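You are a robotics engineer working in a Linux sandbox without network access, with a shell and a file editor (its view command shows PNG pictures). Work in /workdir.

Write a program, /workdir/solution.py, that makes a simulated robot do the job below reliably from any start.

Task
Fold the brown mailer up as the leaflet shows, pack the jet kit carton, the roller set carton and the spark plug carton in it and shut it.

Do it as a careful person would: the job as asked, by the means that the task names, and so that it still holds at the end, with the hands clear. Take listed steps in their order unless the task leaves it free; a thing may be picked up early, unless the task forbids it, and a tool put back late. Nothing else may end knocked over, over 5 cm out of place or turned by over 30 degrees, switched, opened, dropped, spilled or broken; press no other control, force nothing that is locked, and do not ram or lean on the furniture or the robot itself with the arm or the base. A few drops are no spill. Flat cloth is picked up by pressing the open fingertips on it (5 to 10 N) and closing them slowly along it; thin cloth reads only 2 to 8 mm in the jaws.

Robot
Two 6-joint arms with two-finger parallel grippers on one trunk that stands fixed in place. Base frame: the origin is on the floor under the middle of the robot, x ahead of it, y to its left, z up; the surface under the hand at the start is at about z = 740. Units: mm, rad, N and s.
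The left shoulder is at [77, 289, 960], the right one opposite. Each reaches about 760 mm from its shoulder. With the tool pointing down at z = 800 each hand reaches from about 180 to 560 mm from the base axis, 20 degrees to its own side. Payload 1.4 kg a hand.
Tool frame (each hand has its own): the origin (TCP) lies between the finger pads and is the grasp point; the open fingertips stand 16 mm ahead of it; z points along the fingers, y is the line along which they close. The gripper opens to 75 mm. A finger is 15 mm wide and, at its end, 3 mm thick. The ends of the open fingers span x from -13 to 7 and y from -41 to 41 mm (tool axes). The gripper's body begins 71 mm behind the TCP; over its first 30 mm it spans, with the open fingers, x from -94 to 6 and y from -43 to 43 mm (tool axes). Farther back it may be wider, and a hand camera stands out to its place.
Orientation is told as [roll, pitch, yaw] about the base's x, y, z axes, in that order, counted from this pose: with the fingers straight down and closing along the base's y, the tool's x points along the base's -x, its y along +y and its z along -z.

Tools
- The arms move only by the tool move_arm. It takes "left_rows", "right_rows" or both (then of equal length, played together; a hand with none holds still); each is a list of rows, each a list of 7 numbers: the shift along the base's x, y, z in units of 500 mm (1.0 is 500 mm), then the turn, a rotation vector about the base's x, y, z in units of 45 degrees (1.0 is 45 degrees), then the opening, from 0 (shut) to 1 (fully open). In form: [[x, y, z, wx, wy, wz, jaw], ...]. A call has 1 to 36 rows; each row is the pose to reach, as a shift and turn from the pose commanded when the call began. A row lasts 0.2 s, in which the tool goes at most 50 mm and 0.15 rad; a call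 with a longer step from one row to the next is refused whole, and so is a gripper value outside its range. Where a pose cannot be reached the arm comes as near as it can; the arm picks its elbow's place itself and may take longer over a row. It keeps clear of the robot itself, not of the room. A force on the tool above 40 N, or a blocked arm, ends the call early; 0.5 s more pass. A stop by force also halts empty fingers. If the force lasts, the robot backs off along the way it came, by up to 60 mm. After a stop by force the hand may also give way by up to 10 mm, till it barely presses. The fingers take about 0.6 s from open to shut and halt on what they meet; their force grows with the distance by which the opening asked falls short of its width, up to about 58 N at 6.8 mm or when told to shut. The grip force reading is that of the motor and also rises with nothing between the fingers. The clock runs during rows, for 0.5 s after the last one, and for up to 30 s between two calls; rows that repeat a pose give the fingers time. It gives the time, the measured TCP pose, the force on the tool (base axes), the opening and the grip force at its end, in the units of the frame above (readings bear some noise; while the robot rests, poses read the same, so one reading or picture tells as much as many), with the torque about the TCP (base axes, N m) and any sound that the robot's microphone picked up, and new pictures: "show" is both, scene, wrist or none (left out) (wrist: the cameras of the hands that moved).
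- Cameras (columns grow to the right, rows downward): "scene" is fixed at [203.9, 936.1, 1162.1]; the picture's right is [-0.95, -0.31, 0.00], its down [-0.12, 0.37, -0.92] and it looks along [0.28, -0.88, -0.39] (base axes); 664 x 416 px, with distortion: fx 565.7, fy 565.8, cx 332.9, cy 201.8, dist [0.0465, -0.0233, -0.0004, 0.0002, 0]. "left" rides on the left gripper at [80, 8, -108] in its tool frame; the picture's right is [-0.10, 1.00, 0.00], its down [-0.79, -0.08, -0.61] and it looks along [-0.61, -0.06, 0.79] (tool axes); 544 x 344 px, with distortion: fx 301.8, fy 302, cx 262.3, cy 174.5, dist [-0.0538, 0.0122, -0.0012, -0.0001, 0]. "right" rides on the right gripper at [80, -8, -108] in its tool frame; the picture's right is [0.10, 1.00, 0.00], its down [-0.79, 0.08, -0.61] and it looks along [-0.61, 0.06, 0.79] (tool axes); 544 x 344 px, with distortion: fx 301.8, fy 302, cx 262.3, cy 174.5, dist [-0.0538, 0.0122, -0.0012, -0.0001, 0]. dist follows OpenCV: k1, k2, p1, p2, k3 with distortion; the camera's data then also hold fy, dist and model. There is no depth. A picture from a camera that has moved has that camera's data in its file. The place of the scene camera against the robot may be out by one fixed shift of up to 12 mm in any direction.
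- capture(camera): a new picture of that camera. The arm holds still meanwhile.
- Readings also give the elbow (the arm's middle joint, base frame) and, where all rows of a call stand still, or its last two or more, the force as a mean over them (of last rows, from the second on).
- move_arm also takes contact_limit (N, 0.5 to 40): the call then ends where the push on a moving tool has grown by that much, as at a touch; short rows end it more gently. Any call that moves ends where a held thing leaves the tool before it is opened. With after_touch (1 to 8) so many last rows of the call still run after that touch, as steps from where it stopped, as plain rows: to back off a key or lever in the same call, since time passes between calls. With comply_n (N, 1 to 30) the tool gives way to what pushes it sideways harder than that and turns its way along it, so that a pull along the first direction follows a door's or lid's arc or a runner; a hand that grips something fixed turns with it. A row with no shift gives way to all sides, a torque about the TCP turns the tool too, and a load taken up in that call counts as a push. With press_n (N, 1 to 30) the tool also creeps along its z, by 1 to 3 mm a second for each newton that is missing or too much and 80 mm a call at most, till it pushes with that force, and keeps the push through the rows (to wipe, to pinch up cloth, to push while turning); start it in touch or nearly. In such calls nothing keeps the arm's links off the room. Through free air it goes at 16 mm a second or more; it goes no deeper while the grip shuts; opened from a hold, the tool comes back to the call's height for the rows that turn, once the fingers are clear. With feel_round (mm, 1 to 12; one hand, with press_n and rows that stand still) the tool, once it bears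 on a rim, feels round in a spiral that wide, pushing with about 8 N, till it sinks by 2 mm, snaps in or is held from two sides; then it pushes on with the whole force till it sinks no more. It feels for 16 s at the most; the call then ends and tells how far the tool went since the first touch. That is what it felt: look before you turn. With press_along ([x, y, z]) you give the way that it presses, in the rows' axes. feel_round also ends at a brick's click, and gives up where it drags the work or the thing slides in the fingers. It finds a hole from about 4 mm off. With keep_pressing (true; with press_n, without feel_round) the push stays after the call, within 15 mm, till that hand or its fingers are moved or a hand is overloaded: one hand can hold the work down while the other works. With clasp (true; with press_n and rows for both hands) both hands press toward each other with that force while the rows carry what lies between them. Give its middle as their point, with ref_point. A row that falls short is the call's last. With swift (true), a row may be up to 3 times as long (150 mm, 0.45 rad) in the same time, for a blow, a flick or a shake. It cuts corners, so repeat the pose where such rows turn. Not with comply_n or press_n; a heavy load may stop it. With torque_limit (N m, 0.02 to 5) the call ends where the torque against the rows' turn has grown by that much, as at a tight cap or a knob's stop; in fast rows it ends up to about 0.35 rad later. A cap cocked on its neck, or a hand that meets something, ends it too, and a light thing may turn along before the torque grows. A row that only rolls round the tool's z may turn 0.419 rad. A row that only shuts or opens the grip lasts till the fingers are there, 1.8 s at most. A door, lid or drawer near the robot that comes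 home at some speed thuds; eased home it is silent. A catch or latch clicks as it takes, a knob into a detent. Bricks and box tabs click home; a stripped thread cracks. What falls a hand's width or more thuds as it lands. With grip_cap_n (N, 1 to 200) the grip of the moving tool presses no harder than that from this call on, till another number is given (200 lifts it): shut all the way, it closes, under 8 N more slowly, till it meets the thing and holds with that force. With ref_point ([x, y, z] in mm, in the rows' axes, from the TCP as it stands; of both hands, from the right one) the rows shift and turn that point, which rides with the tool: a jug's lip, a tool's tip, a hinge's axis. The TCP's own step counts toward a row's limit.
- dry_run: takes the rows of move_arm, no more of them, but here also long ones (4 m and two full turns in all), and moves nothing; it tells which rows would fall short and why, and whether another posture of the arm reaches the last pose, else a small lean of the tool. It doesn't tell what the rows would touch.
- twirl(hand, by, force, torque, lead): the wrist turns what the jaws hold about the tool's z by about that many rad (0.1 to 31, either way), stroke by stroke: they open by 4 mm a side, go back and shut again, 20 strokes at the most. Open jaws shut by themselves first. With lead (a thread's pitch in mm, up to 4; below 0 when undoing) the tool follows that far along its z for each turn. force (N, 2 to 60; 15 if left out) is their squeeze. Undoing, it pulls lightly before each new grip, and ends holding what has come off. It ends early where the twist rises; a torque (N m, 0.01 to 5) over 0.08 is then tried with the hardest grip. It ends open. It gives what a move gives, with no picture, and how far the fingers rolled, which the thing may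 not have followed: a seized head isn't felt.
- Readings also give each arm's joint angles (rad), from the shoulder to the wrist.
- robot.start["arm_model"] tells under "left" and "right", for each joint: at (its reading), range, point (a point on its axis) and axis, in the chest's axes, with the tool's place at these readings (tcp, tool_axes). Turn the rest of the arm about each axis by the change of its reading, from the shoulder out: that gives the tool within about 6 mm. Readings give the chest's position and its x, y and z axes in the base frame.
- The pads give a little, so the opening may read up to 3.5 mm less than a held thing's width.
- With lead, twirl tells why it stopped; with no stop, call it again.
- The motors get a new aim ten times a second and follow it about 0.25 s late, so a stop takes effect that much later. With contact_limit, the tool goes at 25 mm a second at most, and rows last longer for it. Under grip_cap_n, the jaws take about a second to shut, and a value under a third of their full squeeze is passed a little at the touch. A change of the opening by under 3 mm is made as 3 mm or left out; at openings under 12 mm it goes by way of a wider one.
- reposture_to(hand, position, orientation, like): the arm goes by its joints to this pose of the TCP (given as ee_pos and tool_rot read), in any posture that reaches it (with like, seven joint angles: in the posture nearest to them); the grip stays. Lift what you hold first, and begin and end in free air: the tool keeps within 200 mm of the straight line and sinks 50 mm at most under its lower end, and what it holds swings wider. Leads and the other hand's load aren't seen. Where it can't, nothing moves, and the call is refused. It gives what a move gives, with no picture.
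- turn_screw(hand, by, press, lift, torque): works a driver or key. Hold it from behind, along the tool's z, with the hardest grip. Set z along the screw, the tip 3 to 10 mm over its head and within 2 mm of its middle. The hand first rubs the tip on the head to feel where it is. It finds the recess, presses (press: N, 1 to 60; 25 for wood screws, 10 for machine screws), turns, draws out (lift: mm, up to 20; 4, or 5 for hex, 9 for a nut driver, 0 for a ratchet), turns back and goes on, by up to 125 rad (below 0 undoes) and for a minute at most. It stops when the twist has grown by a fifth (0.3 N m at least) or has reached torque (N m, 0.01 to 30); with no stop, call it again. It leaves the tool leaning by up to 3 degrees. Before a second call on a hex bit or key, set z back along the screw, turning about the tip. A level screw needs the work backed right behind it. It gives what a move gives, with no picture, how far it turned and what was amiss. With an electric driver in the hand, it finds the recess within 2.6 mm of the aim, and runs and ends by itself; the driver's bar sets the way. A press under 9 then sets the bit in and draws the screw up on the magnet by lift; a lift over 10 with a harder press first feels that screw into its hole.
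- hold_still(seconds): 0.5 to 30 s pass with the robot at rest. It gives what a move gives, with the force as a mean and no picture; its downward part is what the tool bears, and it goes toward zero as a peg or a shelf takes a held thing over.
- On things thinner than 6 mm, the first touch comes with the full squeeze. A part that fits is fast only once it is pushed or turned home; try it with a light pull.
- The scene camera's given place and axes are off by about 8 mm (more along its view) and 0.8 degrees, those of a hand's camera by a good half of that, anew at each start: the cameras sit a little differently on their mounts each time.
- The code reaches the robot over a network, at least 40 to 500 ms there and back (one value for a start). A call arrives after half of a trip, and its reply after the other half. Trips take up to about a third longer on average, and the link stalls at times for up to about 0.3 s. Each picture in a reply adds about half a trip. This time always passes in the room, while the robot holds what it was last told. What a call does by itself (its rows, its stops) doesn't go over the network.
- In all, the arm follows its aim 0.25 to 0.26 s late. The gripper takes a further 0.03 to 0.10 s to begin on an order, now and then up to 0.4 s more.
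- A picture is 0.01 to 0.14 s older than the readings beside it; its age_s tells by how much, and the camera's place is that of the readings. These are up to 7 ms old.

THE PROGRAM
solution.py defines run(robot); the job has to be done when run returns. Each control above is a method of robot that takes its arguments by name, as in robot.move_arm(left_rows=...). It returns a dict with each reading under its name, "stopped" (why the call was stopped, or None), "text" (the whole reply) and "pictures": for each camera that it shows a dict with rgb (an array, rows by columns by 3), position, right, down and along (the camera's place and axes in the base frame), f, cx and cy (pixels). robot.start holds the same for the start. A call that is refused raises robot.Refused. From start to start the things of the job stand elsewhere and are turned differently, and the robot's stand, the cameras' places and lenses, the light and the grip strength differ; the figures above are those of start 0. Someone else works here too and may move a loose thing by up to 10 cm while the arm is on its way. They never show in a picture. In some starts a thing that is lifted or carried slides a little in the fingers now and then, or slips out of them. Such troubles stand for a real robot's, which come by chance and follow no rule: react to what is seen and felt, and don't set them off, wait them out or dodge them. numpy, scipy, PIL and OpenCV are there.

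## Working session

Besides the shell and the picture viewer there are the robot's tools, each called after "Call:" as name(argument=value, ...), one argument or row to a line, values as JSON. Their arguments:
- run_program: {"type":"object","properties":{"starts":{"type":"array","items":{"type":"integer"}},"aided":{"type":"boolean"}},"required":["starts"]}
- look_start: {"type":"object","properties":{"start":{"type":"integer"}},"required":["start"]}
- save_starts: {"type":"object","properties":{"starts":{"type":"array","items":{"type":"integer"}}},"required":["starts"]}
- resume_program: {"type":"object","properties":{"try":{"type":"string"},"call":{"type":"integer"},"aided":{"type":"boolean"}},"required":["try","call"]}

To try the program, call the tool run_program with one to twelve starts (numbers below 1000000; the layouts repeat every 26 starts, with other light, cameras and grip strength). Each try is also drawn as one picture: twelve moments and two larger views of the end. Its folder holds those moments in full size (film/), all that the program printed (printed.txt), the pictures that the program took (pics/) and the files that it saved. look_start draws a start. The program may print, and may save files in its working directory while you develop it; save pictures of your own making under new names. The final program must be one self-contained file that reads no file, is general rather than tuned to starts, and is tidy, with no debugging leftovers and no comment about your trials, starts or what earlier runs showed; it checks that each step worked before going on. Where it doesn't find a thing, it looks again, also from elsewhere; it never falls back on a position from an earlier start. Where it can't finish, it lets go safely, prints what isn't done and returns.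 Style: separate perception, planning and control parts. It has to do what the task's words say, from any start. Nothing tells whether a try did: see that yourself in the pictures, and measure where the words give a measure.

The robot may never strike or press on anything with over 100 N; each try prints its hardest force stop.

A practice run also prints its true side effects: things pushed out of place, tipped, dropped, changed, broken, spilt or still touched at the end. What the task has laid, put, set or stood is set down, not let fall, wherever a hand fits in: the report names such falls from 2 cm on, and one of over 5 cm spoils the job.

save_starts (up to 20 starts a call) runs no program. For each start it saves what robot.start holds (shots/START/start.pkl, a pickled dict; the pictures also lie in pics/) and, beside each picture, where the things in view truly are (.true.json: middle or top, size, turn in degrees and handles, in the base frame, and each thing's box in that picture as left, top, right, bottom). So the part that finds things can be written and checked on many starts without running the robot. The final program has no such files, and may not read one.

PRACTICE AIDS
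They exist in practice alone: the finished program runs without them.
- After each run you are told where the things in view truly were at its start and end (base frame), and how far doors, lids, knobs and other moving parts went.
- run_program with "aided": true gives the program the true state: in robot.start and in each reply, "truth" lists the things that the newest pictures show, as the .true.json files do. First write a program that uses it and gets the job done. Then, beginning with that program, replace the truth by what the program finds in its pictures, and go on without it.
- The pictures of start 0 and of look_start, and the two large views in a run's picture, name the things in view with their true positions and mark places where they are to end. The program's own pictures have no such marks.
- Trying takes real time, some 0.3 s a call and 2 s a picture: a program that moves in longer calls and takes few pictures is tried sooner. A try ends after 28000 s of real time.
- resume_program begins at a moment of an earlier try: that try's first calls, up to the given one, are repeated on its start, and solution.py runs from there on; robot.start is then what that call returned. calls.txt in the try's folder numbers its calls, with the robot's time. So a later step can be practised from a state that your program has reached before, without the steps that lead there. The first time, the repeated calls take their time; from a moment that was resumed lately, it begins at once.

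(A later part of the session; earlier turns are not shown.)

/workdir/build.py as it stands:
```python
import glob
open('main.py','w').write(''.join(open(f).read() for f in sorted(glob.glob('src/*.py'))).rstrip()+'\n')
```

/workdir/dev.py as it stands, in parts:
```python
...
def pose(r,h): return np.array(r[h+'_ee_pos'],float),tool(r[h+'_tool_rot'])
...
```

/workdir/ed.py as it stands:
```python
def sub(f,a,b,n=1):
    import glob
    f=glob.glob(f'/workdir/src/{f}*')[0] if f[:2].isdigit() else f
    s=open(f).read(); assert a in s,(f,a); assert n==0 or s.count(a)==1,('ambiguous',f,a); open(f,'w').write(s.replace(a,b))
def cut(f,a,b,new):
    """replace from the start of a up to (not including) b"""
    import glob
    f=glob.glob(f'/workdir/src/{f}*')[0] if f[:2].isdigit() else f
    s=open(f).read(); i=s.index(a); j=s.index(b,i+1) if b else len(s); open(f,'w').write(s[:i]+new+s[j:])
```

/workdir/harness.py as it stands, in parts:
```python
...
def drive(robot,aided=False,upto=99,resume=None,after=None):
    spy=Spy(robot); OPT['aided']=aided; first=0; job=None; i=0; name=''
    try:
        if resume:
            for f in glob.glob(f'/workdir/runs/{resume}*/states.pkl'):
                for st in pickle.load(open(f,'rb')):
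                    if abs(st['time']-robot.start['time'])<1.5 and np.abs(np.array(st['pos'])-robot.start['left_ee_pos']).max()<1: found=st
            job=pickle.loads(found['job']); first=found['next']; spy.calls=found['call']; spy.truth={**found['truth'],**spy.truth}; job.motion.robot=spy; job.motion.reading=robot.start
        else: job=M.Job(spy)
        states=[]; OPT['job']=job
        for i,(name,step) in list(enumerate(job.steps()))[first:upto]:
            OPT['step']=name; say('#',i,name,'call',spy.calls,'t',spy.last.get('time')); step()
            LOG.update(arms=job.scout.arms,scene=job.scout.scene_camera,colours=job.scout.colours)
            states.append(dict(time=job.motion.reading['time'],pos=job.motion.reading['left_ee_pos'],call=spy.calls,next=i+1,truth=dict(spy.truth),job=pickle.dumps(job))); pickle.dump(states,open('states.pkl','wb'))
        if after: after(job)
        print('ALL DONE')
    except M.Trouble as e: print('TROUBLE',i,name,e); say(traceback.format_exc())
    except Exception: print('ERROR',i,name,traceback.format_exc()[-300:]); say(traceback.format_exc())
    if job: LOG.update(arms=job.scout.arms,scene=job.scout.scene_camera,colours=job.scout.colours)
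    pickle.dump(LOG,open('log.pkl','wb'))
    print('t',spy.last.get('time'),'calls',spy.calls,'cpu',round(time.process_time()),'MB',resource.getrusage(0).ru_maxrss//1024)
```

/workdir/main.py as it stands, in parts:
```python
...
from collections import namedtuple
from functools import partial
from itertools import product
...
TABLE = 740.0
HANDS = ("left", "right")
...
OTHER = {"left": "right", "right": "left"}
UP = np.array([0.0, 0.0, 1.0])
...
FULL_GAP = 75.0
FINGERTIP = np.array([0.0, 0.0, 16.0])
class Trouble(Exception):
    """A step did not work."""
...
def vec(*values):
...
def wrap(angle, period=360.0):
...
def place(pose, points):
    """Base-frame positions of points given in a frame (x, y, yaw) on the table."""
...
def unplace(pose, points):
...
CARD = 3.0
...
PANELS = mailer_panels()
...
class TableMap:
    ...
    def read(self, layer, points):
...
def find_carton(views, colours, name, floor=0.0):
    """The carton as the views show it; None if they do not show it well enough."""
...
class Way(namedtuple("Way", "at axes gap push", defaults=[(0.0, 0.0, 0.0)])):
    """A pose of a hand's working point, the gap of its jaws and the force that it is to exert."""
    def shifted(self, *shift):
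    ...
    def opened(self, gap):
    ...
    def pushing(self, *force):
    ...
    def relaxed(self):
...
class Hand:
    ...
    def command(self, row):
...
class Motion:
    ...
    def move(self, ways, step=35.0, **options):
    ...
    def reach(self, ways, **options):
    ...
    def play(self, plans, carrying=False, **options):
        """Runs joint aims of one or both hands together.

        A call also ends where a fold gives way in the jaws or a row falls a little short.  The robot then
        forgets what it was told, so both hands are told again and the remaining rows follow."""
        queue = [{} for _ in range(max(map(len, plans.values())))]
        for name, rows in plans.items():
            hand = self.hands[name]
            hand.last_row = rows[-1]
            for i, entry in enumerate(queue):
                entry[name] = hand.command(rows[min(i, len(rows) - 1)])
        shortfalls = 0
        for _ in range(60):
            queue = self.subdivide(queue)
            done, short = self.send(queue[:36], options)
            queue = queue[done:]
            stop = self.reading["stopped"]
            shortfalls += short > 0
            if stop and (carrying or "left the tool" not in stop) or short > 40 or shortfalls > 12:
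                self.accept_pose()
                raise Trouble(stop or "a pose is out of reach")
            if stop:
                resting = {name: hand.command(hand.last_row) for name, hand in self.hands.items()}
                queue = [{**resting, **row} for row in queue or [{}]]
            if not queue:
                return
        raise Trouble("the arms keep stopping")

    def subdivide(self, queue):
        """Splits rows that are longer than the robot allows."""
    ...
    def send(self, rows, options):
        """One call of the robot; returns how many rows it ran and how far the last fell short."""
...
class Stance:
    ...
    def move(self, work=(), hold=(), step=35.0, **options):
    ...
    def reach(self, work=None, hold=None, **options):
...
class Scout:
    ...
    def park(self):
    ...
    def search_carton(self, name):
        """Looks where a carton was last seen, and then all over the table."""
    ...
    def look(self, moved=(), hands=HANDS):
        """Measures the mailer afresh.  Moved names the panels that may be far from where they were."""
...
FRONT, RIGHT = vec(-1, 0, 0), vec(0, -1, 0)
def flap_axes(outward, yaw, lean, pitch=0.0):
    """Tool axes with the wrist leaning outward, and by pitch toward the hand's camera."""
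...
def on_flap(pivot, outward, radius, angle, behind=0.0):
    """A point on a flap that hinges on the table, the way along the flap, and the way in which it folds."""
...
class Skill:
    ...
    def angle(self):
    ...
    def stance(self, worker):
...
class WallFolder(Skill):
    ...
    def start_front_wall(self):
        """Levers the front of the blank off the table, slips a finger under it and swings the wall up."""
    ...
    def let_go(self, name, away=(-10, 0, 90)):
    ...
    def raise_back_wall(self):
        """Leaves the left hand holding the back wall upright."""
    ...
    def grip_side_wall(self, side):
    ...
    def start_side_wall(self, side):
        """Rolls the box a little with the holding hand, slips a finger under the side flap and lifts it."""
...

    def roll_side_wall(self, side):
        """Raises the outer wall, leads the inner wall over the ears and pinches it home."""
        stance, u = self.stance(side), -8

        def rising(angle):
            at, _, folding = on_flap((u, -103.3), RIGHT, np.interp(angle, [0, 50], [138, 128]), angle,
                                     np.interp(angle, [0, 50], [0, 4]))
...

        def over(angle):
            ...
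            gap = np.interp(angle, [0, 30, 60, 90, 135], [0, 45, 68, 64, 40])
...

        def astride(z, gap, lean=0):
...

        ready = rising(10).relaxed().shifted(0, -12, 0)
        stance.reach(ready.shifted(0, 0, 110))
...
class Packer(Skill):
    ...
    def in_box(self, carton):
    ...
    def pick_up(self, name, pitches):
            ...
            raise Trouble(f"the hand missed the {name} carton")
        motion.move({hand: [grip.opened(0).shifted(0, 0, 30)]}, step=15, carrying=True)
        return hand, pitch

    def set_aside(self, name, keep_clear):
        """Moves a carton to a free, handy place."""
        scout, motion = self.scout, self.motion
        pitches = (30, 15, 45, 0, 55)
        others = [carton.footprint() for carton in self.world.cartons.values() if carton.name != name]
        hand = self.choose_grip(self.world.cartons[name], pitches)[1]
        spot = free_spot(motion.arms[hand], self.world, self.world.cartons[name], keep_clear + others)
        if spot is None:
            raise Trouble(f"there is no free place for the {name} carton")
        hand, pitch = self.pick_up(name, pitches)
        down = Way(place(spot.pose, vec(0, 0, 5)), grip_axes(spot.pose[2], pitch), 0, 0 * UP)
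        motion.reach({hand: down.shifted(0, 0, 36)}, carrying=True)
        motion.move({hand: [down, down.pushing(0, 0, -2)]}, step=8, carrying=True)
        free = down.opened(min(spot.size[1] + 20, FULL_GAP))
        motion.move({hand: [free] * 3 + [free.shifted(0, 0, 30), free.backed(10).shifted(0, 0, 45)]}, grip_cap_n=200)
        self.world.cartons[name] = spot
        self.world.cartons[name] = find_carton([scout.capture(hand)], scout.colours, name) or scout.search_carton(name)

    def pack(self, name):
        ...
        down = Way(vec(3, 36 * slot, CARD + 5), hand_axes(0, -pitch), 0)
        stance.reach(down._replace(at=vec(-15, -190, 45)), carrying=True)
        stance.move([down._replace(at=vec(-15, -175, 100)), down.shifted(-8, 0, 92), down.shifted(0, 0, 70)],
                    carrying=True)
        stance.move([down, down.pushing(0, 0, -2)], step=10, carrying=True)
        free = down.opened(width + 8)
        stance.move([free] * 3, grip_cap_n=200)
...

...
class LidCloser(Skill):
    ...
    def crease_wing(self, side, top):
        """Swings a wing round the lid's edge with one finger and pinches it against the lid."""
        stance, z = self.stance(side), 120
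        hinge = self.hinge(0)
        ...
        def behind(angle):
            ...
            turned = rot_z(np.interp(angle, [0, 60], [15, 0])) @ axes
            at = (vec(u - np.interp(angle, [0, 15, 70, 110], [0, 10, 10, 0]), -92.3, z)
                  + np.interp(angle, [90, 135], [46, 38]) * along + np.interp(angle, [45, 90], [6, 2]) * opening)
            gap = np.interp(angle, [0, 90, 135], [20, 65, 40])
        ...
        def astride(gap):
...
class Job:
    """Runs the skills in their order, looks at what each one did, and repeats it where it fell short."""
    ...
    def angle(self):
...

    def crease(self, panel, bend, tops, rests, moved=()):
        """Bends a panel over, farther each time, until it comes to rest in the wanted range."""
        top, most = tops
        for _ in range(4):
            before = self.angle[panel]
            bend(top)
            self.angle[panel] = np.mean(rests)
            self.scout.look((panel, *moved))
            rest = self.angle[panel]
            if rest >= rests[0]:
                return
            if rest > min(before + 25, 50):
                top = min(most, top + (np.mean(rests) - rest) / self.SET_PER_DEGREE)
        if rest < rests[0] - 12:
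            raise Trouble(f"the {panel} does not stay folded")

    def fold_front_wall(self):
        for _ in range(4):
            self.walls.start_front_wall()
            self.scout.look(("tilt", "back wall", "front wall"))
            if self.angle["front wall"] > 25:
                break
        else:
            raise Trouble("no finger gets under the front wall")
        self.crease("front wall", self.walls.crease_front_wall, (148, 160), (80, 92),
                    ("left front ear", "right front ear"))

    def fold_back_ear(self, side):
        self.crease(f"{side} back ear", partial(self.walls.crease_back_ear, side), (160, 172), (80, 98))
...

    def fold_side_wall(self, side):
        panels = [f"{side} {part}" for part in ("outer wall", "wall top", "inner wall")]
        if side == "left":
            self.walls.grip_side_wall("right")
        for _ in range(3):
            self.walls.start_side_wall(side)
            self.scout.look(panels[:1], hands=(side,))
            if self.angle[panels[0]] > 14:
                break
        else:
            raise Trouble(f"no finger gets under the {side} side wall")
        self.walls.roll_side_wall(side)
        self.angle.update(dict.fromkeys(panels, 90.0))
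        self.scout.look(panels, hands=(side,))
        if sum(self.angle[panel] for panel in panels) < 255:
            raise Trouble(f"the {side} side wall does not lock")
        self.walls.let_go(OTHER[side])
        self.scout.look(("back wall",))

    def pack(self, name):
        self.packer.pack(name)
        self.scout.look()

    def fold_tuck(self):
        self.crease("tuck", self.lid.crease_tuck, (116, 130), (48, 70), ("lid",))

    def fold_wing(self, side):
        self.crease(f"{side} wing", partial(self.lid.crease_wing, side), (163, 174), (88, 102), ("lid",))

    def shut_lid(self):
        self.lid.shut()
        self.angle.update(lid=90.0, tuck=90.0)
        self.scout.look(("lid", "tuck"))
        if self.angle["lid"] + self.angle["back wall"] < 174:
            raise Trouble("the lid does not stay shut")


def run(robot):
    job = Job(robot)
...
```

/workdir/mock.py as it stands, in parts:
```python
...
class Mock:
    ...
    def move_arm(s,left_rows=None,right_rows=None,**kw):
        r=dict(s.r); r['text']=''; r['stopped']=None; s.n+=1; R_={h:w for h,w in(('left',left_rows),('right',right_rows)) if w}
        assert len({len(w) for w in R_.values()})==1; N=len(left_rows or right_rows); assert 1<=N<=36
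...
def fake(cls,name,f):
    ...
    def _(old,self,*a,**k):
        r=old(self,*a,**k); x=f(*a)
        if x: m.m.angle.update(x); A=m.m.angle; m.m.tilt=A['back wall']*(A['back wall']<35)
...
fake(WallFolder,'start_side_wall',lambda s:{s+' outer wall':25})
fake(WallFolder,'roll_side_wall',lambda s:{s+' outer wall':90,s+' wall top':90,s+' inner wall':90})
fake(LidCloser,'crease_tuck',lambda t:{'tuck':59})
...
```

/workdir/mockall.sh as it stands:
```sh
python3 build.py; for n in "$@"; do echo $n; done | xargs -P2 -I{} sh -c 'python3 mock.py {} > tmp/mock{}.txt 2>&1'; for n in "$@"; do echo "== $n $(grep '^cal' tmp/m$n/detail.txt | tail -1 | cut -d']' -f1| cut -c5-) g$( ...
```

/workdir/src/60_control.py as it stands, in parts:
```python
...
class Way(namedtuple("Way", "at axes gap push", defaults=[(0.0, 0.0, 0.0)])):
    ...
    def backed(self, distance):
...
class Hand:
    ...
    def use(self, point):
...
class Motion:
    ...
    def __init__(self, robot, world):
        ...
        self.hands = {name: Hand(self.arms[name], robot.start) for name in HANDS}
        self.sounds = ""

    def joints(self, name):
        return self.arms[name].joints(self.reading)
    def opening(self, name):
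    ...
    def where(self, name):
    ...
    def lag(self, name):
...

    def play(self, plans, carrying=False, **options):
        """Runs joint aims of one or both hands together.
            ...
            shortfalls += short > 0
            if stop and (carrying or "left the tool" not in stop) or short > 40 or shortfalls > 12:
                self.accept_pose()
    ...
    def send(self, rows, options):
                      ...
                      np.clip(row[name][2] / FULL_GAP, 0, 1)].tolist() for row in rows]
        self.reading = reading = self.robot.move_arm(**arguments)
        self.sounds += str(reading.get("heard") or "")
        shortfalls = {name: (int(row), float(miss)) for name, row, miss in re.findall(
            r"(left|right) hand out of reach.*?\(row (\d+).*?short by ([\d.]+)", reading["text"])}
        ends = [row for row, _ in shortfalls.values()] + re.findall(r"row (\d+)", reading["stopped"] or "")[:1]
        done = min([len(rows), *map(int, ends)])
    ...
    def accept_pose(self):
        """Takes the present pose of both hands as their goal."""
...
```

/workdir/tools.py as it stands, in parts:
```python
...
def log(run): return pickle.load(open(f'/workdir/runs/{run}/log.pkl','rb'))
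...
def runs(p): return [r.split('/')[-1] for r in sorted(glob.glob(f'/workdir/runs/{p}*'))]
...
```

```bash
cd /workdir; cat src/20_arm.py; sed -n '1,/^BEST_POSE/p' src/50_plan.py
```

```text
# ======================================================================================================
# Models
# ======================================================================================================

class Arm:
    """Kinematics of one arm.  True joint angles are the readings plus calibrated offsets."""

    JOINTS = [0, 1, 3, 4, 5, 6]
    STIFFNESS = vec(80, 80, 80, 10, 10, 10) * 1000  # N mm / rad
    MARGIN = vec(0.05, 0.05, 0.42, 0.05, 0.05, 0.05), 0.05  # the elbow stays short of straight

    def __init__(self, start, name):
        model = start["arm_model"][name]
        chest, axes = np.array(start["chest position"]), np.array(start["chest axes"])
        self.name = name
        self.home = np.array(model["at"])[self.JOINTS]
        self.range = np.array(model["range"])[self.JOINTS]
        self.points = np.array(model["point"])[self.JOINTS] @ axes + chest
        self.axes = unit(np.array(model["axis"])[self.JOINTS] @ axes)
        self.tcp = np.array(model["tcp"]) @ axes + chest
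        self.tool = rot(rotvec((np.array(model["tool_axes"]) @ axes).T))
        self.offset = np.zeros(6)
        position, tool = self.read_pose(start)
        eye, eye_axes = nominal_camera(start["pictures"][name])
        self.mount = self.nominal_mount = (tool.T @ (eye - position), tool.T @ eye_axes)

    def read_pose(self, reading):
        turn = Rotation.from_euler("xyz", reading[self.name + "_tool_rot"]).as_matrix()
        return np.array(reading[self.name + "_ee_pos"], float), turn @ DOWNWARD

    def joints(self, reading):
        return np.array(reading[self.name + "_joint angles"])[self.JOINTS] + self.offset

    def limits(self):
        low, high = self.range.T + self.offset
        return low + self.MARGIN[0], high - self.MARGIN[1]

    def chain(self, q):
        """TCP, tool axes, joint points and joint axes."""
        turn, shift = np.eye(3), np.zeros(3)
        points, axes = np.zeros((6, 3)), np.zeros((6, 3))
        for i in range(6):
            points[i], axes[i] = turn @ self.points[i] + shift, turn @ self.axes[i]
            turn = turn @ rot(self.axes[i] * (q[i] - self.home[i]))
            shift = points[i] - turn @ self.points[i]
        return turn @ self.tcp + shift, turn @ self.tool, points, axes

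    def forward(self, q):
        return self.chain(q)[:2]

    def camera(self, q):
        position, tool = self.forward(q)
        return position + tool @ self.mount[0], tool @ self.mount[1]

    def inverse(self, target, target_axes, point, q):
        """Joints that put a tool point on the target; at a limit the orientation gives way first.

        Also returns the miss, in mm plus degrees."""
        low, high = self.limits()
        q = np.clip(q, low, high)
        weight = 25.0
        for _ in range(40):
            position, tool, points, axes = self.chain(q)
            position = position + tool @ point
            error = np.r_[target - position, weight * rotvec(target_axes @ tool.T)]
            jacobian = np.vstack([np.cross(axes, position - points).T, weight * axes.T])
            for _ in range(4):
                step = np.linalg.solve(jacobian.T @ jacobian + 10 * np.eye(6), jacobian.T @ error)
                stuck = ((q <= low) & (step < 0)) | ((q >= high) & (step > 0))
                if not stuck.any():
                    break
                jacobian[:, stuck] = 0
            if np.abs(step).max() < 2e-4:
                break
            q = np.clip(q + step * min(1, 0.3 / np.abs(step).max()), low, high)
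        return q, np.linalg.norm(error[:3]) + np.degrees(np.linalg.norm(error[3:]) / weight)

    def posture(self, target, target_axes, point):
        """Like inverse, from whichever roll of the wrist serves best."""
        reach = target - self.points[0]
        seed = self.home.copy()
        seed[0] += self.axes[0][2] * (np.arctan2(reach[1], reach[0])
                                      - np.arctan2(*(self.tcp - self.points[0])[1::-1]))
        best = None
        for roll in (0.0, 1.6, -1.6):
            found = self.inverse(target, target_axes, point, np.r_[seed[:5], roll])
            if best is None or found[1] < best[1]:
                best = found
            if best[1] < 0.5:
                break
        return best

    def spheres(self, q):
        """Centres and radii of spheres that cover the hand, its camera, the wrist and the forearm."""
        position, tool, points, _ = self.chain(q)
        hand = np.array([(0, 0, 0, 42), (-35, 0, -40, 55), (-20, 0, -85, 55), (-70, 0, -85, 55),
                         (-44, 0, -135, 45), (-44, 0, -190, 45), (35, 0, -122, 22), (87, 0, -120, 28)], float)
        centres = np.vstack([hand[:, :3] @ tool.T + position, points[4], np.linspace(points[3], points[2], 6)])
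        return centres, np.r_[hand[:, 3], 50, 42, 42, 42, 50, 75, 105]

    def trunk_clearance(self, q):
        centres, radii = self.spheres(q)
        beyond = np.abs(centres) - vec(135, 370, 893)
        return (np.linalg.norm(np.maximum(beyond, 0), axis=1) - radii)[:-2].min()

    def lowest(self, q):
        centres, radii = self.spheres(q)
        return (centres[:, 2] - radii).min() - TABLE


def arm_clearance(arm, q, other, other_q):
    (a, radii_a), (b, radii_b) = arm.spheres(q), other.spheres(other_q)
    return (np.linalg.norm(a[:, None] - b, axis=2) - radii_a[:, None] - radii_b).min()


def cuboid(xs, ys, zs):
    return np.array([(x, y, z) for x in xs for y in ys for z in zs], float)


def hand_shape(gap):
    """Convex pieces of a hand in its tool frame."""
    sections = [(0, -6, 3), (16, -20, 6), (28, -31, 10), (46, -50, 16), (66, -76, 26), (80, -94, 27)]
    pieces = [cuboid((-94, 6), (-43, 43), (-64, -101))]
    for side in (1, -1):
        cuts = [cuboid((back, 6), (side * gap / 2, side * (gap / 2 + thickness)), [16 - depth])
                for depth, back, thickness in sections]
        pieces += [np.vstack(pair) for pair in zip(cuts, cuts[1:])]
    return pieces


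# ======================================================================================================
# Planning
# ======================================================================================================

class World:
    """What is known to be where, and ways through it."""

    def __init__(self):
        self.mailer = self.table = None
        self.cartons = {}

    def obstacles(self):
        return self.mailer.rims() if self.mailer else np.zeros((1, 3))

    def clearances(self, arm, q, obstacles):
        """How far an arm is from the trunk's guard, the table, the obstacles and what stands on the table."""
        centres, radii = arm.spheres(q)
        room = self.table.read(self.table.room, centres) - radii if self.table else [99]
        return vec(arm.trunk_clearance(q) - 25, arm.lowest(q) - 15,
                   (cdist(centres, obstacles).min(1) - radii).min(), min(room))

    def route(self, arms, start, end):
        """Joints of both arms to pass on the way from start to end, so as to keep clear of everything."""
        obstacles = self.obstacles()

        def clearances(both):
            own = [self.clearances(arm, q, obstacles) for arm, q in zip(arms, both)]
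            return np.r_[own[0], own[1], arm_clearance(arms[0], both[0], arms[1], both[1])]

        needed = np.minimum(np.minimum(clearances(start), clearances(end)) - 4, 12)
        low, high = np.swapaxes([arm.limits() for arm in arms], 0, 1)
        moving = np.abs(end - start).max(1, keepdims=True) > 0
        random, best = np.random.default_rng(0), (-np.inf, None)
        for spread in np.linspace(0, 0.6, 80):
            via = (start + end) / 2
            via = np.where(moving, np.clip(via + spread * random.normal(size=via.shape), low, high), via)
            margin = np.inf
            for both in np.r_[np.linspace(via, start, 7)[:-1], np.linspace(via, end, 7)[1:-1]]:
                if margin > best[0]:
                    margin = min(margin, (clearances(both) - needed).min())
            if margin > best[0]:
                best = (margin, via)
            if margin >= 0:
                break
        return best[1]


SIGHT_LINE = unit(vec(0, -0.25, 1))  # in camera axes: the middle of the part that the fingers leave free


def aim_camera(arm, world, eye, target):
    """Joints that bring a hand's camera near eye and let it look at target."""
    obstacles = world.obstacles()

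    def misses(q):
        position, axes = arm.camera(q)
        return np.r_[position - eye, 600 * (axes @ SIGHT_LINE - unit(target - position)),
                     60 * (arm.forward(q)[1][:, 2] + UP), 10 * q[5],
                     5 * np.minimum(world.clearances(arm, q, obstacles) - 25, 0)]

    low, high = arm.limits()
    seed = arm.posture(eye + vec(80, 0, -124), DOWNWARD, FINGERTIP)[0]
    return least_squares(misses, np.clip(seed, low + 0.06, high - 0.06), bounds=(low + 0.05, high - 0.05),
                         ftol=1e-3, diff_step=3e-3).x


def parked(arm):
    return arm.posture(vec(300, 300 * SIGN[arm.name], 990), DOWNWARD, FINGERTIP)[0]


def calibration_tour(arm, other, pose, count):
    """Postures, as different as can be, from which a hand's camera sees the flat blank."""
    random = np.random.default_rng(count)
    low, high = arm.limits()
    middle = place(pose, vec(20, 50 * SIGN[arm.name], CARD))
    rest, other_q = parked(arm), parked(other)

    def free(start, end):
        return all(arm.trunk_clearance(q) > 45 and arm.lowest(q) > 40 and arm_clearance(arm, q, other, other_q) > 30
                   for q in np.linspace(start, end, 6)[1:])

    candidates = []
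    for _ in range(20000):
        tip = middle + random.uniform([-220, -220, 70], [120, 220, 220])
        heading = np.degrees(np.arctan2(*(tip - arm.points[0])[1::-1]))
        pitch, roll, spin = random.uniform([-55, -40, -95], [25, 40, 95])
        axes = rot_z(heading) @ rot_y(pitch) @ rot_x(roll) @ rot_z(spin) @ DOWNWARD
        eye, line = tip + axes @ (arm.mount[0] - FINGERTIP), axes @ arm.mount[1] @ SIGHT_LINE
        wrist = tip + axes @ vec(-44, 0, -230)
        if (line[2] > -0.65 or eye[2] < TABLE + 170 or np.linalg.norm(wrist - arm.points[1]) > 520
                or np.linalg.norm(eye + line * (middle[2] - eye[2]) / line[2] - middle) > 110
                or SIGN[arm.name] * (wrist - middle)[1] > 200 and abs(wrist[1]) > 330):
            continue
        q, miss = arm.posture(tip, axes, FINGERTIP)
        if miss < 0.5 and min((q - low).min(), (high - q).min()) > 0.05 and free(rest, q):
            candidates.append(q)
            if len(candidates) == 4 * count:
                break
    chosen = [rest]
    while candidates and len(chosen) <= count:
        spacing = [np.linalg.norm(np.array(chosen) - q, axis=1).min() for q in candidates]
        chosen.append(candidates.pop(int(np.argmax(spacing))))
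    tour = [chosen.pop(0)]
    while chosen:
        q = chosen.pop(int(np.argmin([np.abs(q - tour[-1]).max() for q in chosen])))
        tour += [q] if free(tour[-1], q) else [rest, q]
    return tour[1:] + [rest]


BEST_POSE = vec(386, 0, 0)
```

```bash
cd /workdir; cat > pk.py <<'EOF'
"""python3 pk.py RUN : packing moves, carton pose in the true mailer frame"""
from tools import *
f=lambda x:','.join('%d'%round(y) for y in x)
for run in runs(sys.argv[1]):
    L=log(run); T={}; print('==',run)
    for m in L['moves']:
        T.update(m['things']); K=[k for k in L['looks'] if k['calls'][-1]>m['call']]; P=[k for k in L['looks'] if k['calls'][-1]<m['call']]
        if m['at'].startswith(tuple(sys.argv[2].split(',')) if len(sys.argv)>2 else 'pack') and K and K[0]['step'].startswith('pack'):
            n=K[0]['step'][9:]; b=T['brown mailer']; pose=vec(*b['centre'][:2],b['yaw']+90); c=T[n]; h=min(HANDS,key=lambda h:m['true'][h][0][2]); cp=P[-1]['got'].pose
            print(m['call'],n[:3],f(unplace(pose,c['centre'])),'y%.0f t%.0f'%(wrap(c['yaw']-pose[2],180),c['tilt']),'|',f(unplace(cp,m['true'][h][0])),f(unplace(cp,m['goal'][h][0])),'o%.0f'%m['r'][h+'_opening'],f(m['r'][h+'_ft_force']))
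EOF
python3 pk.py 057_start71; python3 film.py 057_start71 all - 0.4 >/dev/null; ls runs/057_start71 runs/057_start71/film | head -60 | tr '\n' ' '
```

```text
== 057_start71
349 jet -18,191,45 y0 t1 | -19,191,42 -15,190,45 o45 -4,1,0
350 jet -2,37,81 y0 t1 | -1,37,79 3,36,78 o45 0,-1,1
351 jet 0,36,12 y0 t1 | -1,35,9 3,36,8 o45 -1,0,4
352 jet 0,36,11 y0 t0 | 1,35,9 3,36,8 o54 -1,0,0
353 jet 0,54,11 y-2 t0 | 2,53,14 3,51,15 o54 -1,1,1
354 jet 0,54,11 y-2 t0 | -13,37,121 -12,36,125 o54 0,0,-1
366 rol -25,-194,44 y-1 t1 | -24,-194,40 -15,-190,45 o43 3,2,-2
367 rol -14,-188,51 y0 t1 | -13,-188,47 -15,-190,45 o43 0,0,0
368 rol 3,-33,82 y0 t1 | 4,-33,78 3,-36,78 o43 0,-1,-1
369 rol 5,-34,13 y0 t0 | 6,-34,9 3,-36,8 o43 -3,-2,3
370 rol 5,-34,12 y0 t0 | 8,-33,9 3,-36,8 o52 1,0,1
371 rol 6,-48,12 y1 t0 | 9,-48,18 3,-51,15 o52 1,1,0
372 rol 6,-48,12 y1 t0 | -7,-35,123 -12,-36,125 o52 -2,-3,-1
385 spa -12,-194,46 y-1 t1 | -13,-193,42 -15,-190,45 o24 -1,-2,0
386 spa 3,-1,80 y0 t1 | 3,-2,76 3,0,78 o24 -1,0,2
387 spa 3,-2,14 y0 t1 | 1,-2,9 3,0,8 o24 -1,-2,2
388 spa 3,-2,13 y0 t0 | 4,1,9 3,0,8 o32 1,-1,0
389 spa 3,-2,13 y0 t0 | -11,-3,113 -12,0,118 o32 -1,-2,-2
runs/057_start71: calls.txt detail.txt film film.png log.pkl pics printed.txt solution.py states.pkl views.pkl  runs/057_start71/film: 00_0s.png 01_43s.png 02_112s.png 03_167s.png 04_274s.png 05_458s.png 06_500s.png 07_626s.png 08_688s.png 09_796s.png 10_939s.png 11_985s.png 
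```

```bash
cd /workdir; cat > jumps.py <<'EOF'
from tools import *
for p in sys.argv[1:]:
  for run in runs(p):
    L=log(run); T={}; o=[]
    for m in L['moves']:
        for n,t in m.get('things',{}).items():
            if n in T and np.linalg.norm(np.array(t['centre'])-T[n]['centre'])>12 and not m['at'].startswith(('pack','set_aside','slide')):
                d=min(np.linalg.norm(m['true'][h][0]-T[n]['centre']) for h in HANDS)
                if d>40 or 'mailer' in n: o.append(f"{m['call']} {m['at']} {n[:9]} {np.array(t['centre'])-T[n]['centre']} d{d:.0f}")
            T[n]=t
    if o: print(run,o[:6])
EOF
python3 jumps.py 055 056 057
```

```text
056_start52 ['140 lever:1274 brown mai [ 3. -1. 20.] d106', '142 lever:1277 brown mai [ -3.   0. -15.] d106', '148 lever:1274 brown mai [15. -1. 35.] d109', '150 lever:1277 brown mai [-13.   1. -24.] d102', '155 start_front_wall:1291 brown mai [ -3.   1. -18.] d57', '159 start_front_wall:1294 brown mai [ 2.  0. 17.] d131']
056_start53 ['153 lever:1274 brown mai [ 3.  0. 18.] d86', '155 lever:1277 brown mai [ -3.  -1. -14.] d85', '161 lever:1274 brown mai [14.  3. 35.] d87', '163 lever:1277 brown mai [-12.  -2. -24.] d84', '168 start_front_wall:1291 brown mai [ -2.  -1. -17.] d35', '172 start_front_wall:1294 brown mai [ 3.  0. 18.] d123']
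056_start67 ['140 lever:1274 brown mai [ 3.  0. 19.] d89', '142 lever:1277 brown mai [ -3.   0. -14.] d88', '148 lever:1274 brown mai [13.  0. 35.] d90', '150 lever:1277 brown mai [-11.   0. -22.] d86', '155 start_front_wall:1291 brown mai [ -2.   0. -16.] d40', '159 start_front_wall:1294 brown mai [ 2.  0. 16.] d127']
056_start73 ['128 lever:1274 brown mai [ 3.  1. 18.] d93', '130 lever:1277 brown mai [ -3.  -1. -14.] d92', '136 lever:1274 brown mai [13.  1. 34.] d95', '138 lever:1277 brown mai [-12.  -1. -23.] d90', '143 start_front_wall:1291 brown mai [ -3.   0. -17.] d43', '147 start_front_wall:1294 brown mai [ 3.  0. 17.] d126']
057_start54 ['126 lever:1340 brown mai [ 3.  0. 19.] d94', '128 lever:1343 brown mai [ -3.   0. -15.] d94', '134 lever:1340 brown mai [15.  0. 35.] d95', '136 lever:1343 brown mai [-13.   0. -23.] d90', '141 start_front_wall:1357 brown mai [ -2.   0. -16.] d49', '145 start_front_wall:1360 brown mai [ 3.  0. 15.] d128']
057_start60 ['126 lever:1340 brown mai [ 3.  0. 18.] d81', '128 lever:1343 brown mai [ -2.   0. -14.] d81', '134 lever:1340 brown mai [14. -1. 36.] d83', '136 lever:1343 brown mai [-12.   1. -24.] d80', '141 start_front_wall:1357 brown mai [ -3.   0. -17.] d31', '145 start_front_wall:1360 brown mai [ 2.  0. 14.] d120']
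057_start64 ['141 lever:1340 brown mai [ 3.  0. 19.] d91', '143 lever:1343 brown mai [ -3.   0. -14.] d91', '149 lever:1340 brown mai [15. -1. 35.] d93', '151 lever:1343 brown mai [-13.   1. -23.] d89', '156 start_front_wall:1357 brown mai [ -2.   0. -17.] d38', '160 start_front_wall:1360 brown mai [ 2.  0. 17.] d124']
057_start71 ['132 lever:1340 brown mai [ 3.  1. 19.] d84', '134 lever:1343 brown mai [ -3.   0. -15.] d84', '140 lever:1340 brown mai [15.  0. 36.] d86', '142 lever:1343 brown mai [-13.   0. -24.] d82', '147 start_front_wall:1357 brown mai [ -2.   0. -17.] d39', '151 start_front_wall:1360 brown mai [ 3.  0. 17.] d123']
057_start78 ['124 lever:1340 brown mai [ 4.  0. 19.] d109', '126 lever:1343 brown mai [ -3.   0. -14.] d106', '132 lever:1340 brown mai [15. -1. 35.] d109', '134 lever:1343 brown mai [-13.   1. -23.] d101', '139 start_front_wall:1357 brown mai [ -2.   1. -16.] d49', '143 start_front_wall:1360 brown mai [ 3. -1. 18.] d128']
057_start85 ['112 lever:1340 brown mai [ 3.  0. 19.] d90', '114 lever:1343 brown mai [ -3.   0. -14.] d89', '120 lever:1340 brown mai [14. -1. 35.] d91', '122 lever:1343 brown mai [-13.   1. -24.] d87', '127 start_front_wall:1357 brown mai [ -2.   0. -17.] d39', '131 start_front_wall:1360 brown mai [ 3.  0. 17.] d123']
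```

```bash
cd /workdir; sed -i "s/np.linalg.norm(np.array(t\['centre'\])-T\[n\]\['centre'\])>12/np.linalg.norm((np.array(t['centre'])-T[n]['centre'])[:2])>(20 if 'mailer' in n else 8)/" jumps.py; python3 jumps.py 055 056 057; python3 - <<'EOF'
from ed import *
cut('80','''        ready = rising(10).relaxed()''',None,'''        def curled(angle):
            way = Way(on_flap((u, -103.3), RIGHT, 55, angle, CARD / 2)[0], flap_axes(RIGHT, 0, 50, 25), FULL_GAP)
            return way.shifted(*way.axes[:, 1] * FULL_GAP / 2)

        if creased:
            path = [curled(angle) for angle in range(35, 91, 5)] + [over(angle) for angle in np.linspace(90, 135, 7)]
        else:
            path = [rising(angle) for angle in range(10, 91, 5)] + [over(angle) for angle in np.linspace(0, 135, 19)]
        ready = path[0].relaxed().shifted(0, -50 if creased else -12, 0)
        stance.reach(ready.shifted(0, 0, 110))
        stance.move([ready], step=25)
        stance.move(path, step=12)
        stance.move([astride(30, 36), astride(10, 36, 5)], step=6)
        self.motion.sounds = ""
        for gap in (28, 20, 14):
            stance.move([astride(12, gap + 4, 5), astride(12, gap, 5)])
        for squeeze, lean in ((12, 4), (12, 7), (25, 1), (25, 4)):
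            # The tabs ride on the base until they are over their slots; a light, sliding grip draws them in.
            if "click" not in self.motion.sounds:
                stance.move([astride(16, 0, lean)] * 6, grip_cap_n=squeeze)
                stance.move([astride(16, 0, lean)] * 2 + [astride(9, 0, lean).pushing(0, -1.5, -12)] * 2, grip_cap_n=5)
                stance.move([astride(9, 14, lean).pushing(0, -1.5, -3)] * 3)
        free = astride(14, 0).shifted(0, -2, 0).opened(30)
        stance.move([free] * 3 + [free.shifted(-22, 0, 110)], grip_cap_n=200)
        return "click" in self.motion.sounds


''')
sub('80','''    def roll_side_wall(self, side):
        """Raises the outer wall, leads the inner wall over the ears and pinches it home."""''','''    def roll_side_wall(self, side, creased):
        """Raises the outer wall, leads the inner wall over the ears and tells whether its tabs clicked home."""''')
cut('90','''        self.walls.roll_side_wall(side)''','''        self.walls.let_go(OTHER[side])''','''        for attempt in range(4):
            if self.walls.roll_side_wall(side, creased=attempt > 0 and self.angle[panels[2]] > 20):
                break
            self.angle.update(zip(panels, (52, 48, 65)))
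            self.scout.look(panels, hands=(side,))
        else:
            raise Trouble(f"the {side} side wall does not lock")
        self.angle.update(zip(panels, (90, 82, 98)))
''')
sub('60','''            if stop:
                resting = {name: hand.command(hand.last_row) for name, hand in self.hands.items()}
                queue = [{**resting, **row} for row in queue or [{}]]
''','''            if stop:
                resting = {name: hand.command(hand.last_row) for name, hand in self.hands.items()}
                for name in resting.keys() - plans.keys():
                    self.send(self.subdivide([{name: resting[name]}]), {})
                queue = queue or [{name: resting[name] for name in plans}]
''')
sub('85','stance, z = self.stance(side), 120','stance, z = self.stance(side), 124')
sub('85','[0, 10, 10, 0]','[0, 4, 4, 0]')
sub('85','[90, 135], [46, 38]','[90, 135], [45, 38]')
sub('mock.py',"lambda s:{s+' outer wall':90","lambda s,*a:{s+' outer wall':90")
sub('mock.py',"r['stopped']=None; s.n+=1;","r['stopped']=None; s.n+=1; r['heard']='click' if kw.get('grip_cap_n')==5 else None;")
EOF
sed -n '/^def carton_blobs/,$p' src/35_table.py; sed -n '/^def easy_axes/,$p' src/50_plan.py
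```

```text
056_start52 ['229 crease_front_ear:1367 brown mai [ 19.   7. -10.] d84', '236 crease_front_ear:1369 brown mai [ -5. -35.  -1.] d103', '256 crease_front_ear:1369 brown mai [ 15. -37.  -4.] d91', '269 crease_front_ear:1368 roller se [-6. -6.  0.] d146', '293 crease_front_ear:1369 brown mai [-3. 29. -3.] d117', '295 crease_front_ear:1369 brown mai [-10.  23.   0.] d121']
056_start53 ['261 crease_front_ear:1367 brown mai [25. -7.  1.] d99', '266 crease_front_ear:1369 brown mai [14. 25.  0.] d140', '267 crease_front_ear:1369 brown mai [ 6. 38.  0.] d146', '268 crease_front_ear:1369 brown mai [-3. 24.  0.] d158', '283 crease_front_ear:1369 brown mai [10. 24.  0.] d140', '283 crease_front_ear:1369 jet kit c [-2. 14.  0.] d229']
056_start67 ['214 crease_front_ear:1368 brown mai [-19. -11.  -9.] d110', '249 crease_front_ear:1368 brown mai [-17.  12.  -9.] d118', '272 crease_front_ear:1369 brown mai [-4. 35.  0.] d93']
056_start73 ['217 crease_front_ear:1367 brown mai [19. 10. -1.] d99', '224 crease_front_ear:1369 brown mai [  1. -38.  -2.] d97', '236 crease_front_ear:1368 brown mai [-18. -10.  -9.] d109', '258 crease_front_ear:1369 brown mai [ 6. 23.  0.] d139', '260 crease_front_ear:1369 brown mai [ 3. 36.  0.] d140', '275 crease_front_ear:1368 brown mai [-21.   5.  -7.] d113']
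057_start71 ['469 crease_wing:1740 jet kit c [  1. -24.   0.] d80', '476 release_front_wall:1693 jet kit c [ 9.  0. -1.] d146', '490 crease_wing:1741 roller se [9. 4. 0.] d133', '490 crease_wing:1741 spark plu [7. 4. 0.] d109']
def carton_blobs(view, table, name):
    """Patches of a carton's colour: their extents all round, and which of those nothing cuts off."""
    kind = CARTONS[name]
    hue, saturation, brightness = relative_colour(view, table, 1.0)
    strength = saturation * (hue > kind.hues[0]) * (hue < kind.hues[1])
    strength *= (brightness > -1.3) & (view.hidden == 0)
    mask = cv2.morphologyEx((strength > kind.saturation).astype(np.uint8), cv2.MORPH_OPEN, np.ones((2, 2)))
    count, labels = cv2.connectedComponents(cv2.dilate(mask, np.ones((9, 9))))
    cut = cv2.dilate(np.pad(view.hidden[1:-1, 1:-1], 1, constant_values=1), np.ones((7, 7)))
    blobs = []
    for label in np.nonzero(np.bincount(labels[mask > 0], minlength=count) > 40)[0]:
        patch = strength * (labels == label)
        pale, vivid = np.percentile(patch[patch > kind.saturation], (30, 70))
        pixels = np.argwhere(patch > max(kind.saturation, min(0.65 * pale, 0.45 * vivid)))[:, ::-1]
        hull = cv2.convexHull(pixels.astype(np.int32))[:, 0]
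        shadow = view.on_plane(hull, TABLE + 12)[:, :2].astype(np.float32)
        if vivid > 1.6 * kind.saturation and 400 < cv2.contourArea(shadow) < 12000:
            reach = hull @ COMPASS.T
            farthest = hull[reach.argmax(0)]
            blobs.append(Blob(view, (shadow.min(0) + shadow.max(0)) / 2, vivid, reach.max(0),
                              cut[farthest[:, 1], farthest[:, 0]] == 0))
    return blobs


def fit_carton(name, blobs, floor):
    """The carton that best fits patches of its colour, and the mean miss in mm."""
    def misses(pose, size):
        corners = Carton(name, pose, size, floor).corners()
        rows = []
        for blob in blobs:
            excess = (blob.view.project(corners)[0] @ COMPASS.T).max(0) - blob.extents
            scale = np.linalg.norm(blob.view.eye - corners.mean(0)) / blob.view.focal[0]
            rows.append(scale * np.where(blob.whole, excess, np.minimum(excess, 0)))
        return np.concatenate(rows)

    a, b, c = CARTONS[name].size
    fits = []
    for size, doubt in (((a, b, c), 1.0), ((a, c, b), 1.5), ((b, c, a), 2.0)):
        yaw = min(range(0, 180, 15), key=lambda turn: np.std(misses(np.r_[blobs[0].centre, turn], size)))
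        fit = least_squares(misses, np.r_[blobs[0].centre, yaw], args=(size,), loss="soft_l1", ftol=1e-3)
        miss = np.abs(fit.fun).sum() / sum(blob.whole.sum() for blob in blobs)
        fits.append((Carton(name, fit.x, size, floor), miss * doubt))
    return min(fits, key=lambda fit: fit[1])


def find_carton(views, colours, name, floor=0.0):
    """The carton as the views show it; None if they do not show it well enough."""
    blobs = [blob for view in views for blob in carton_blobs(view, colours[view.camera], name)]
    blobs.sort(key=lambda blob: np.linalg.norm(blob.view.eye[:2] - blob.centre) - 15 * blob.whole.sum())
    best, best_score = None, 0.0
    while blobs and blobs[0].whole.sum() >= 16:
        near = [np.linalg.norm(blob.centre - blobs[0].centre) < 45 for blob in blobs]
        group = [blob for blob, member in zip(blobs, near) if member]
        blobs = [blob for blob, member in zip(blobs, near) if not member]
        carton, miss = fit_carton(name, [b for b in group if b.view.camera == group[0].view.camera][:2], floor)
        score = min(len(group), 3) * (5.5 - miss) * group[0].vividness ** 2
        if score > best_score:
            best, best_score = carton, score
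    return best


def easy_axes(arm, point):
    """Tool axes in which an arm reaches a point on the table most easily."""
    reach = (point - arm.points[0])[:2]
    return grip_axes(np.degrees(np.arctan2(reach[1], reach[0])), np.interp(np.linalg.norm(reach), [380, 620], [0, 48]))


def drag_spots(arms, world, start, end):
    """For each hand, a point of the blank that it can press on from start to end; None if there is none."""
    half = [(0, 150), (0, 220), (98, 128), (-98, 128), (-100, 60), (0, 60), (195, 120)]
    options = {name: [] for name in arms}
    for (name, arm), spot in product(arms.items(), at_height(mirrored(half), 1)):
        track = np.array([place(pose, spot) for pose in np.linspace(start, end, 3)])
        postures, misses = zip(*[arm.posture(point, easy_axes(arm, point), FINGERTIP) for point in track])
        trunk, _, _, room = np.min([world.clearances(arm, q, track) for q in postures], 0)
        if max(misses) < 1 and trunk > 30 and room > 15 and world.table.depth(track).min() > 20:
            options[name].append((spot, postures))
    pairs = [(left, right) for (left, left_qs), (right, right_qs) in product(*options.values())
             if min(map(arm_clearance, [arms["left"]] * 3, left_qs, [arms["right"]] * 3, right_qs)) > 20]
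    if not pairs:
        return None
    return dict(zip(arms, min(pairs, key=lambda pair: abs(np.linalg.norm(pair[0] - pair[1]) - 300)
                              + 0.2 * np.linalg.norm(pair[0] + pair[1]))))


def grip_axes(yaw, pitch):
    """Tool axes that close across the direction yaw, with the wrist leaning back from it."""
    return rot_z(yaw) @ hand_axes(0, -pitch)


def carton_grip(arm, world, carton, pitch):
    """The better of the two ways to take a carton across its width: its cost and the hand's yaw."""
    options = []
    for yaw in (carton.pose[2], carton.pose[2] + 180):
        q, miss = arm.posture(place(carton.pose, vec(0, 0, 6)), grip_axes(yaw, pitch), FINGERTIP)
        tight = np.maximum(10 - world.clearances(arm, q, world.obstacles()), 0)
        options.append((miss + abs(q[5]) / 4 + tight @ vec(0.2, 0, 0.1, 0.1), yaw))
    return min(options)


def free_spot(arm, world, carton, keep_clear):
    """The nearest place where a hand can set a carton down clear of the polygons, and take it again."""
    table = world.table
    usable = (table.distances(keep_clear) > 70) & (table.support > 55) & (table.room > 85)
    spots = table.grid[::3, ::3][usable[::3, ::3]][:, :2]
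    heading = spots - arm.points[0, :2]
    effort = np.linalg.norm(spots - carton.pose[:2], axis=1) + 2 * np.abs(np.linalg.norm(heading, axis=1) - 380)
    for k in np.argsort(effort)[:60]:
        moved = carton._replace(pose=np.r_[spots[k], np.degrees(np.arctan2(*heading[k, ::-1]))], floor=0.0)
        if carton_grip(arm, world, moved, 30)[0] < 1:
            return moved
    return None
```

```bash
cd /workdir; python3 - <<'EOF'
from ed import *
cut('90','    def crease(self, panel','    def fold_back_ear','''    def crease(self, panel, bend, tops, rests, moved=()):
        """Bends a panel over, farther each time, until it comes to rest in the wanted range."""
        top, most = tops
        for _ in range(3):
            before = self.angle[panel]
            if before >= rests[0]:
                return
            bend(top)
            self.angle[panel] = np.mean(rests)
            self.scout.look((panel, *moved))
            if self.angle[panel] > rests[0] - 25:
                top = min(most, top + (np.mean(rests) - self.angle[panel]) / self.SET_PER_DEGREE)
        if self.angle[panel] < rests[0] - 12:
            raise Trouble(f"the {panel} does not stay folded")

    def fold_front_wall(self):
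        if self.angle["front wall"] < 25:
            self.walls.start_front_wall()
            self.angle.update({"front wall": 50.0, "back wall": 13.0})
            self.world.mailer.tilt = 13.0
            self.scout.look(("tilt", "back wall", "front wall"))
        if self.angle["front wall"] < 25:
            raise Trouble("no finger gets under the front wall")
        self.crease("front wall", self.walls.crease_front_wall, (148, 160), (80, 92),
                    ("left front ear", "right front ear"))

''')
cut('90','    def fold_side_wall','    def fold_tuck','''    def fold_side_wall(self, side):
        walls, panels = self.walls, [f"{side} {part}" for part in ("outer wall", "wall top", "inner wall")]
        if side == "left":
            walls.grip_side_wall("right")
        elif self.motion.opening("left") > 10:
            walls.raise_back_wall()
        if self.angle[panels[0]] < 14:
            walls.start_side_wall(side)
            self.angle[panels[0]] = 23.0
            self.scout.look(panels[:1], hands=(side,))
        if self.angle[panels[0]] < 14:
            raise Trouble(f"no finger gets under the {side} side wall")
        for _ in range(3):
            if walls.roll_side_wall(side, creased=self.angle[panels[1]] + self.angle[panels[2]] > 40):
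                break
            self.angle.update(zip(panels, (52.0, 48.0, 65.0)))
            self.scout.look(panels, hands=(side,))
        else:
            raise Trouble(f"the {side} side wall does not lock")
        self.angle.update(zip(panels, (90.0, 82.0, 98.0)))
        walls.let_go(OTHER[side])
        self.scout.look(("back wall",))

    def pack(self, name):
        if not self.packer.in_box(self.world.cartons[name]):
            self.packer.pack(name)
        carton = find_carton(self.scout.look()[:2], self.scout.colours, name, CARD)
        if not (carton and self.packer.in_box(carton)):
            carton = self.scout.search_carton(name)
        print("packed", unplace(self.world.mailer.pose, place(carton.pose, UP)), carton)
        self.world.cartons[name] = carton
        if not self.packer.in_box(carton):
            raise Trouble(f"the {name} carton is not in the mailer")

''')
cut('90','def run(robot)',None,'''    def attempt(self, step, tries=4):
        """Runs a step.  After a mishap the hands let go, the mailer is looked for anew and the step starts over."""
        for left in reversed(range(tries)):
            try:
                return step()
            except Trouble as trouble:
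                print("RETRY", trouble)
                self.motion.withdraw()
                if not left:
                    raise
            if self.world.table:
                self.scout.look(("pose", "tilt", *list(PANELS)[1:]))


def run(robot):
    job = Job(robot)
    steps = job.steps()
    for done, (_, step) in enumerate(steps):
        try:
            job.attempt(step)
        except Trouble as trouble:
            print(f"Stopped: {trouble}.  Not done: {'; '.join(name for name, _ in steps[done:])}.")
            return
    job.scout.park()
''')
sub('90','''stay shut")


    def attempt''','''stay shut")

    def attempt''')
sub('60','''        self.reading = reading = self.robot.move_arm(**arguments)
''','''        try:
            self.reading = reading = self.robot.move_arm(**arguments)
        except self.robot.Refused as refusal:
            raise Trouble(str(refusal)) from refusal
''')
s=open('src/60_control.py').read().rstrip()+'''

    def withdraw(self):
        """Sets down what is carried, lets go of everything and lifts the hands."""
        self.accept_pose()
        for name, hand in self.hands.items():
            hand.use(FINGERTIP)
            with suppress(Trouble):
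                while (hand.goal.gap == 0 and self.opening(name) > 15 and hand.goal.at[2] > TABLE + 8
                       and self.lag(name)[2] > -7):
                    self.move({name: [hand.goal.shifted(0, 0, -6)]})
                self.move({name: [self.where(name).opened(self.opening(name) + 16)] * 3}, grip_cap_n=200)
        for name, hand in self.hands.items():
            height = hand.goal.at[2] - TABLE
            with suppress(Trouble):
                self.move({name: [hand.goal.backed(35 if height < 90 else 70).shifted(0, 0, max(0, 100 - height))]}, 15)


'''
open('src/60_control.py','w').write(s)
sub('10','from functools','from contextlib import suppress\nfrom functools')
sub('85','''        stance.reach(down._replace(at=vec(-15, -190, 45)), carrying=True)
        stance.move([down._replace(at=vec(-15, -175, 100)), down.shifted(-8, 0, 92), down.shifted(0, 0, 70)],
                    carrying=True)
        stance.move([down, down.pushing(0, 0, -2)], step=10, carrying=True)
''','''        with self.carrying(name, hand):
            stance.reach(down._replace(at=vec(-15, -190, 45)))
            stance.move([down._replace(at=vec(-15, -175, 100)), down.shifted(-8, 0, 92), down.shifted(0, 0, 70)])
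            stance.move([down, down.pushing(0, 0, -2)], step=10)
''')
sub('85','''        motion.reach({hand: down.shifted(0, 0, 36)}, carrying=True)
        motion.move({hand: [down, down.pushing(0, 0, -2)]}, step=8, carrying=True)
''','''        with self.carrying(name, hand):
            motion.reach({hand: down.shifted(0, 0, 36)})
            motion.move({hand: [down, down.pushing(0, 0, -2)]}, step=8)
''')
sub('85','''        self.world.cartons[name] = spot
''','')
sub('85','''        motion.move({hand: [grip.opened(0).shifted(0, 0, 30)]}, step=15, carrying=True)
        return hand, pitch
''','''        return hand, pitch

    @contextmanager
    def carrying(self, name, hand):
        """Lifts a gripped carton, watches for its slipping out, and notes where the hand last had it."""
        motion = self.motion
        motion.carrying = True
        try:
            motion.move({hand: [motion.hands[hand].goal.shifted(0, 0, 30)]}, step=15)
            yield
        finally:
            motion.carrying = False
            at, axes = motion.where(hand)[:2]
            pose = np.r_[at[:2], np.degrees(np.arctan2(-axes[0, 1], axes[1, 1]))]
            self.world.cartons[name] = self.world.cartons[name]._replace(pose=pose)
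''')
sub('60','def play(self, plans, carrying=False, **options)','def play(self, plans, **options)')
sub('60','if stop and (carrying or','if stop and (self.carrying or')
sub('60','''        self.sounds = ""
''','''        self.sounds = ""
        self.carrying = False
''')
sub('harness.py','; step()\n','; job.attempt(step)\n')
sub('harness.py',"if after: after(job)\n","if after: after(job)\n        elif upto==99: job.scout.park()\n")
sub('mock.py',"r=old(self,*a,**k); x=f(*a)","r=old(self,*a,**k); x=f(*a); assert name!='roll_side_wall' or old(self,*a,creased=True)")
EOF
SKIP='crease_front_ear.*arms' sh mockall.sh 0 8
```

```text
== 0 [384.8  30.4   0.  g3 Traceback (most recent call last): File "/workdir/mock.py", line 4, in <module> import harness as H File "/workdir/harness.py", line 4, in <module> import numpy as np, main as M File "/workdir/main.py", line 1607, in <module> class Packer(Skill): ...<99 lines>... stance.move([free.shifted(0, -5 NOTES.md __pycache__ build.py cal.py det.py dev.py ed.py film.py geo.py harness.py jumps.py main.py mock.py mockall.sh mv.py pics pk.py plot.py runs shots solution.py src start0
== 8 [384.9 -34.8   1.  g3 Traceback (most recent call last): File "/workdir/mock.py", line 4, in <module> import harness as H File "/workdir/harness.py", line 4, in <module> import numpy as np, main as M File "/workdir/main.py", line 1607, in <module> class Packer(Skill): ...<99 lines>... stance.move([free.shifted(0, -5 NOTES.md __pycache__ build.py cal.py det.py dev.py ed.py film.py geo.py harness.py jumps.py main.py mock.py mockall.sh mv.py pics pk.py plot.py runs shots solution.py src start0
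```

```bash
cd /workdir; sed -i 's/from contextlib import suppress/from contextlib import contextmanager, suppress/' src/10_head.py; sed -i '1s/^/set -f; /' mockall.sh; SKIP='crease_front_ear.*arms' sh mockall.sh 0 8; grep -h "RETRY\|packed" tmp/m0/detail.txt | cut -c1-80
```

```text
== 0 [384.8  30.4   0.  g3 ALL DONE
== 8 [384.8 -30.   -0.  g3 ALL DONE pick_up:1636 r trunk 30 pick_up:1648 r trunk 34 pick_up:1649 r trunk 34 carrying:1661 r trunk 34
packed [ 1.9 36.6  1. ] Carton(name='jet kit', pose=array([386.7,  67. ,   0. ])
packed [  1.7 -37.2   1. ] Carton(name='roller set', pose=array([386.5,  -6.9,  
packed [ 1.5 -1.7  1. ] Carton(name='spark plug', pose=array([386.3,  28.7,   0.
```

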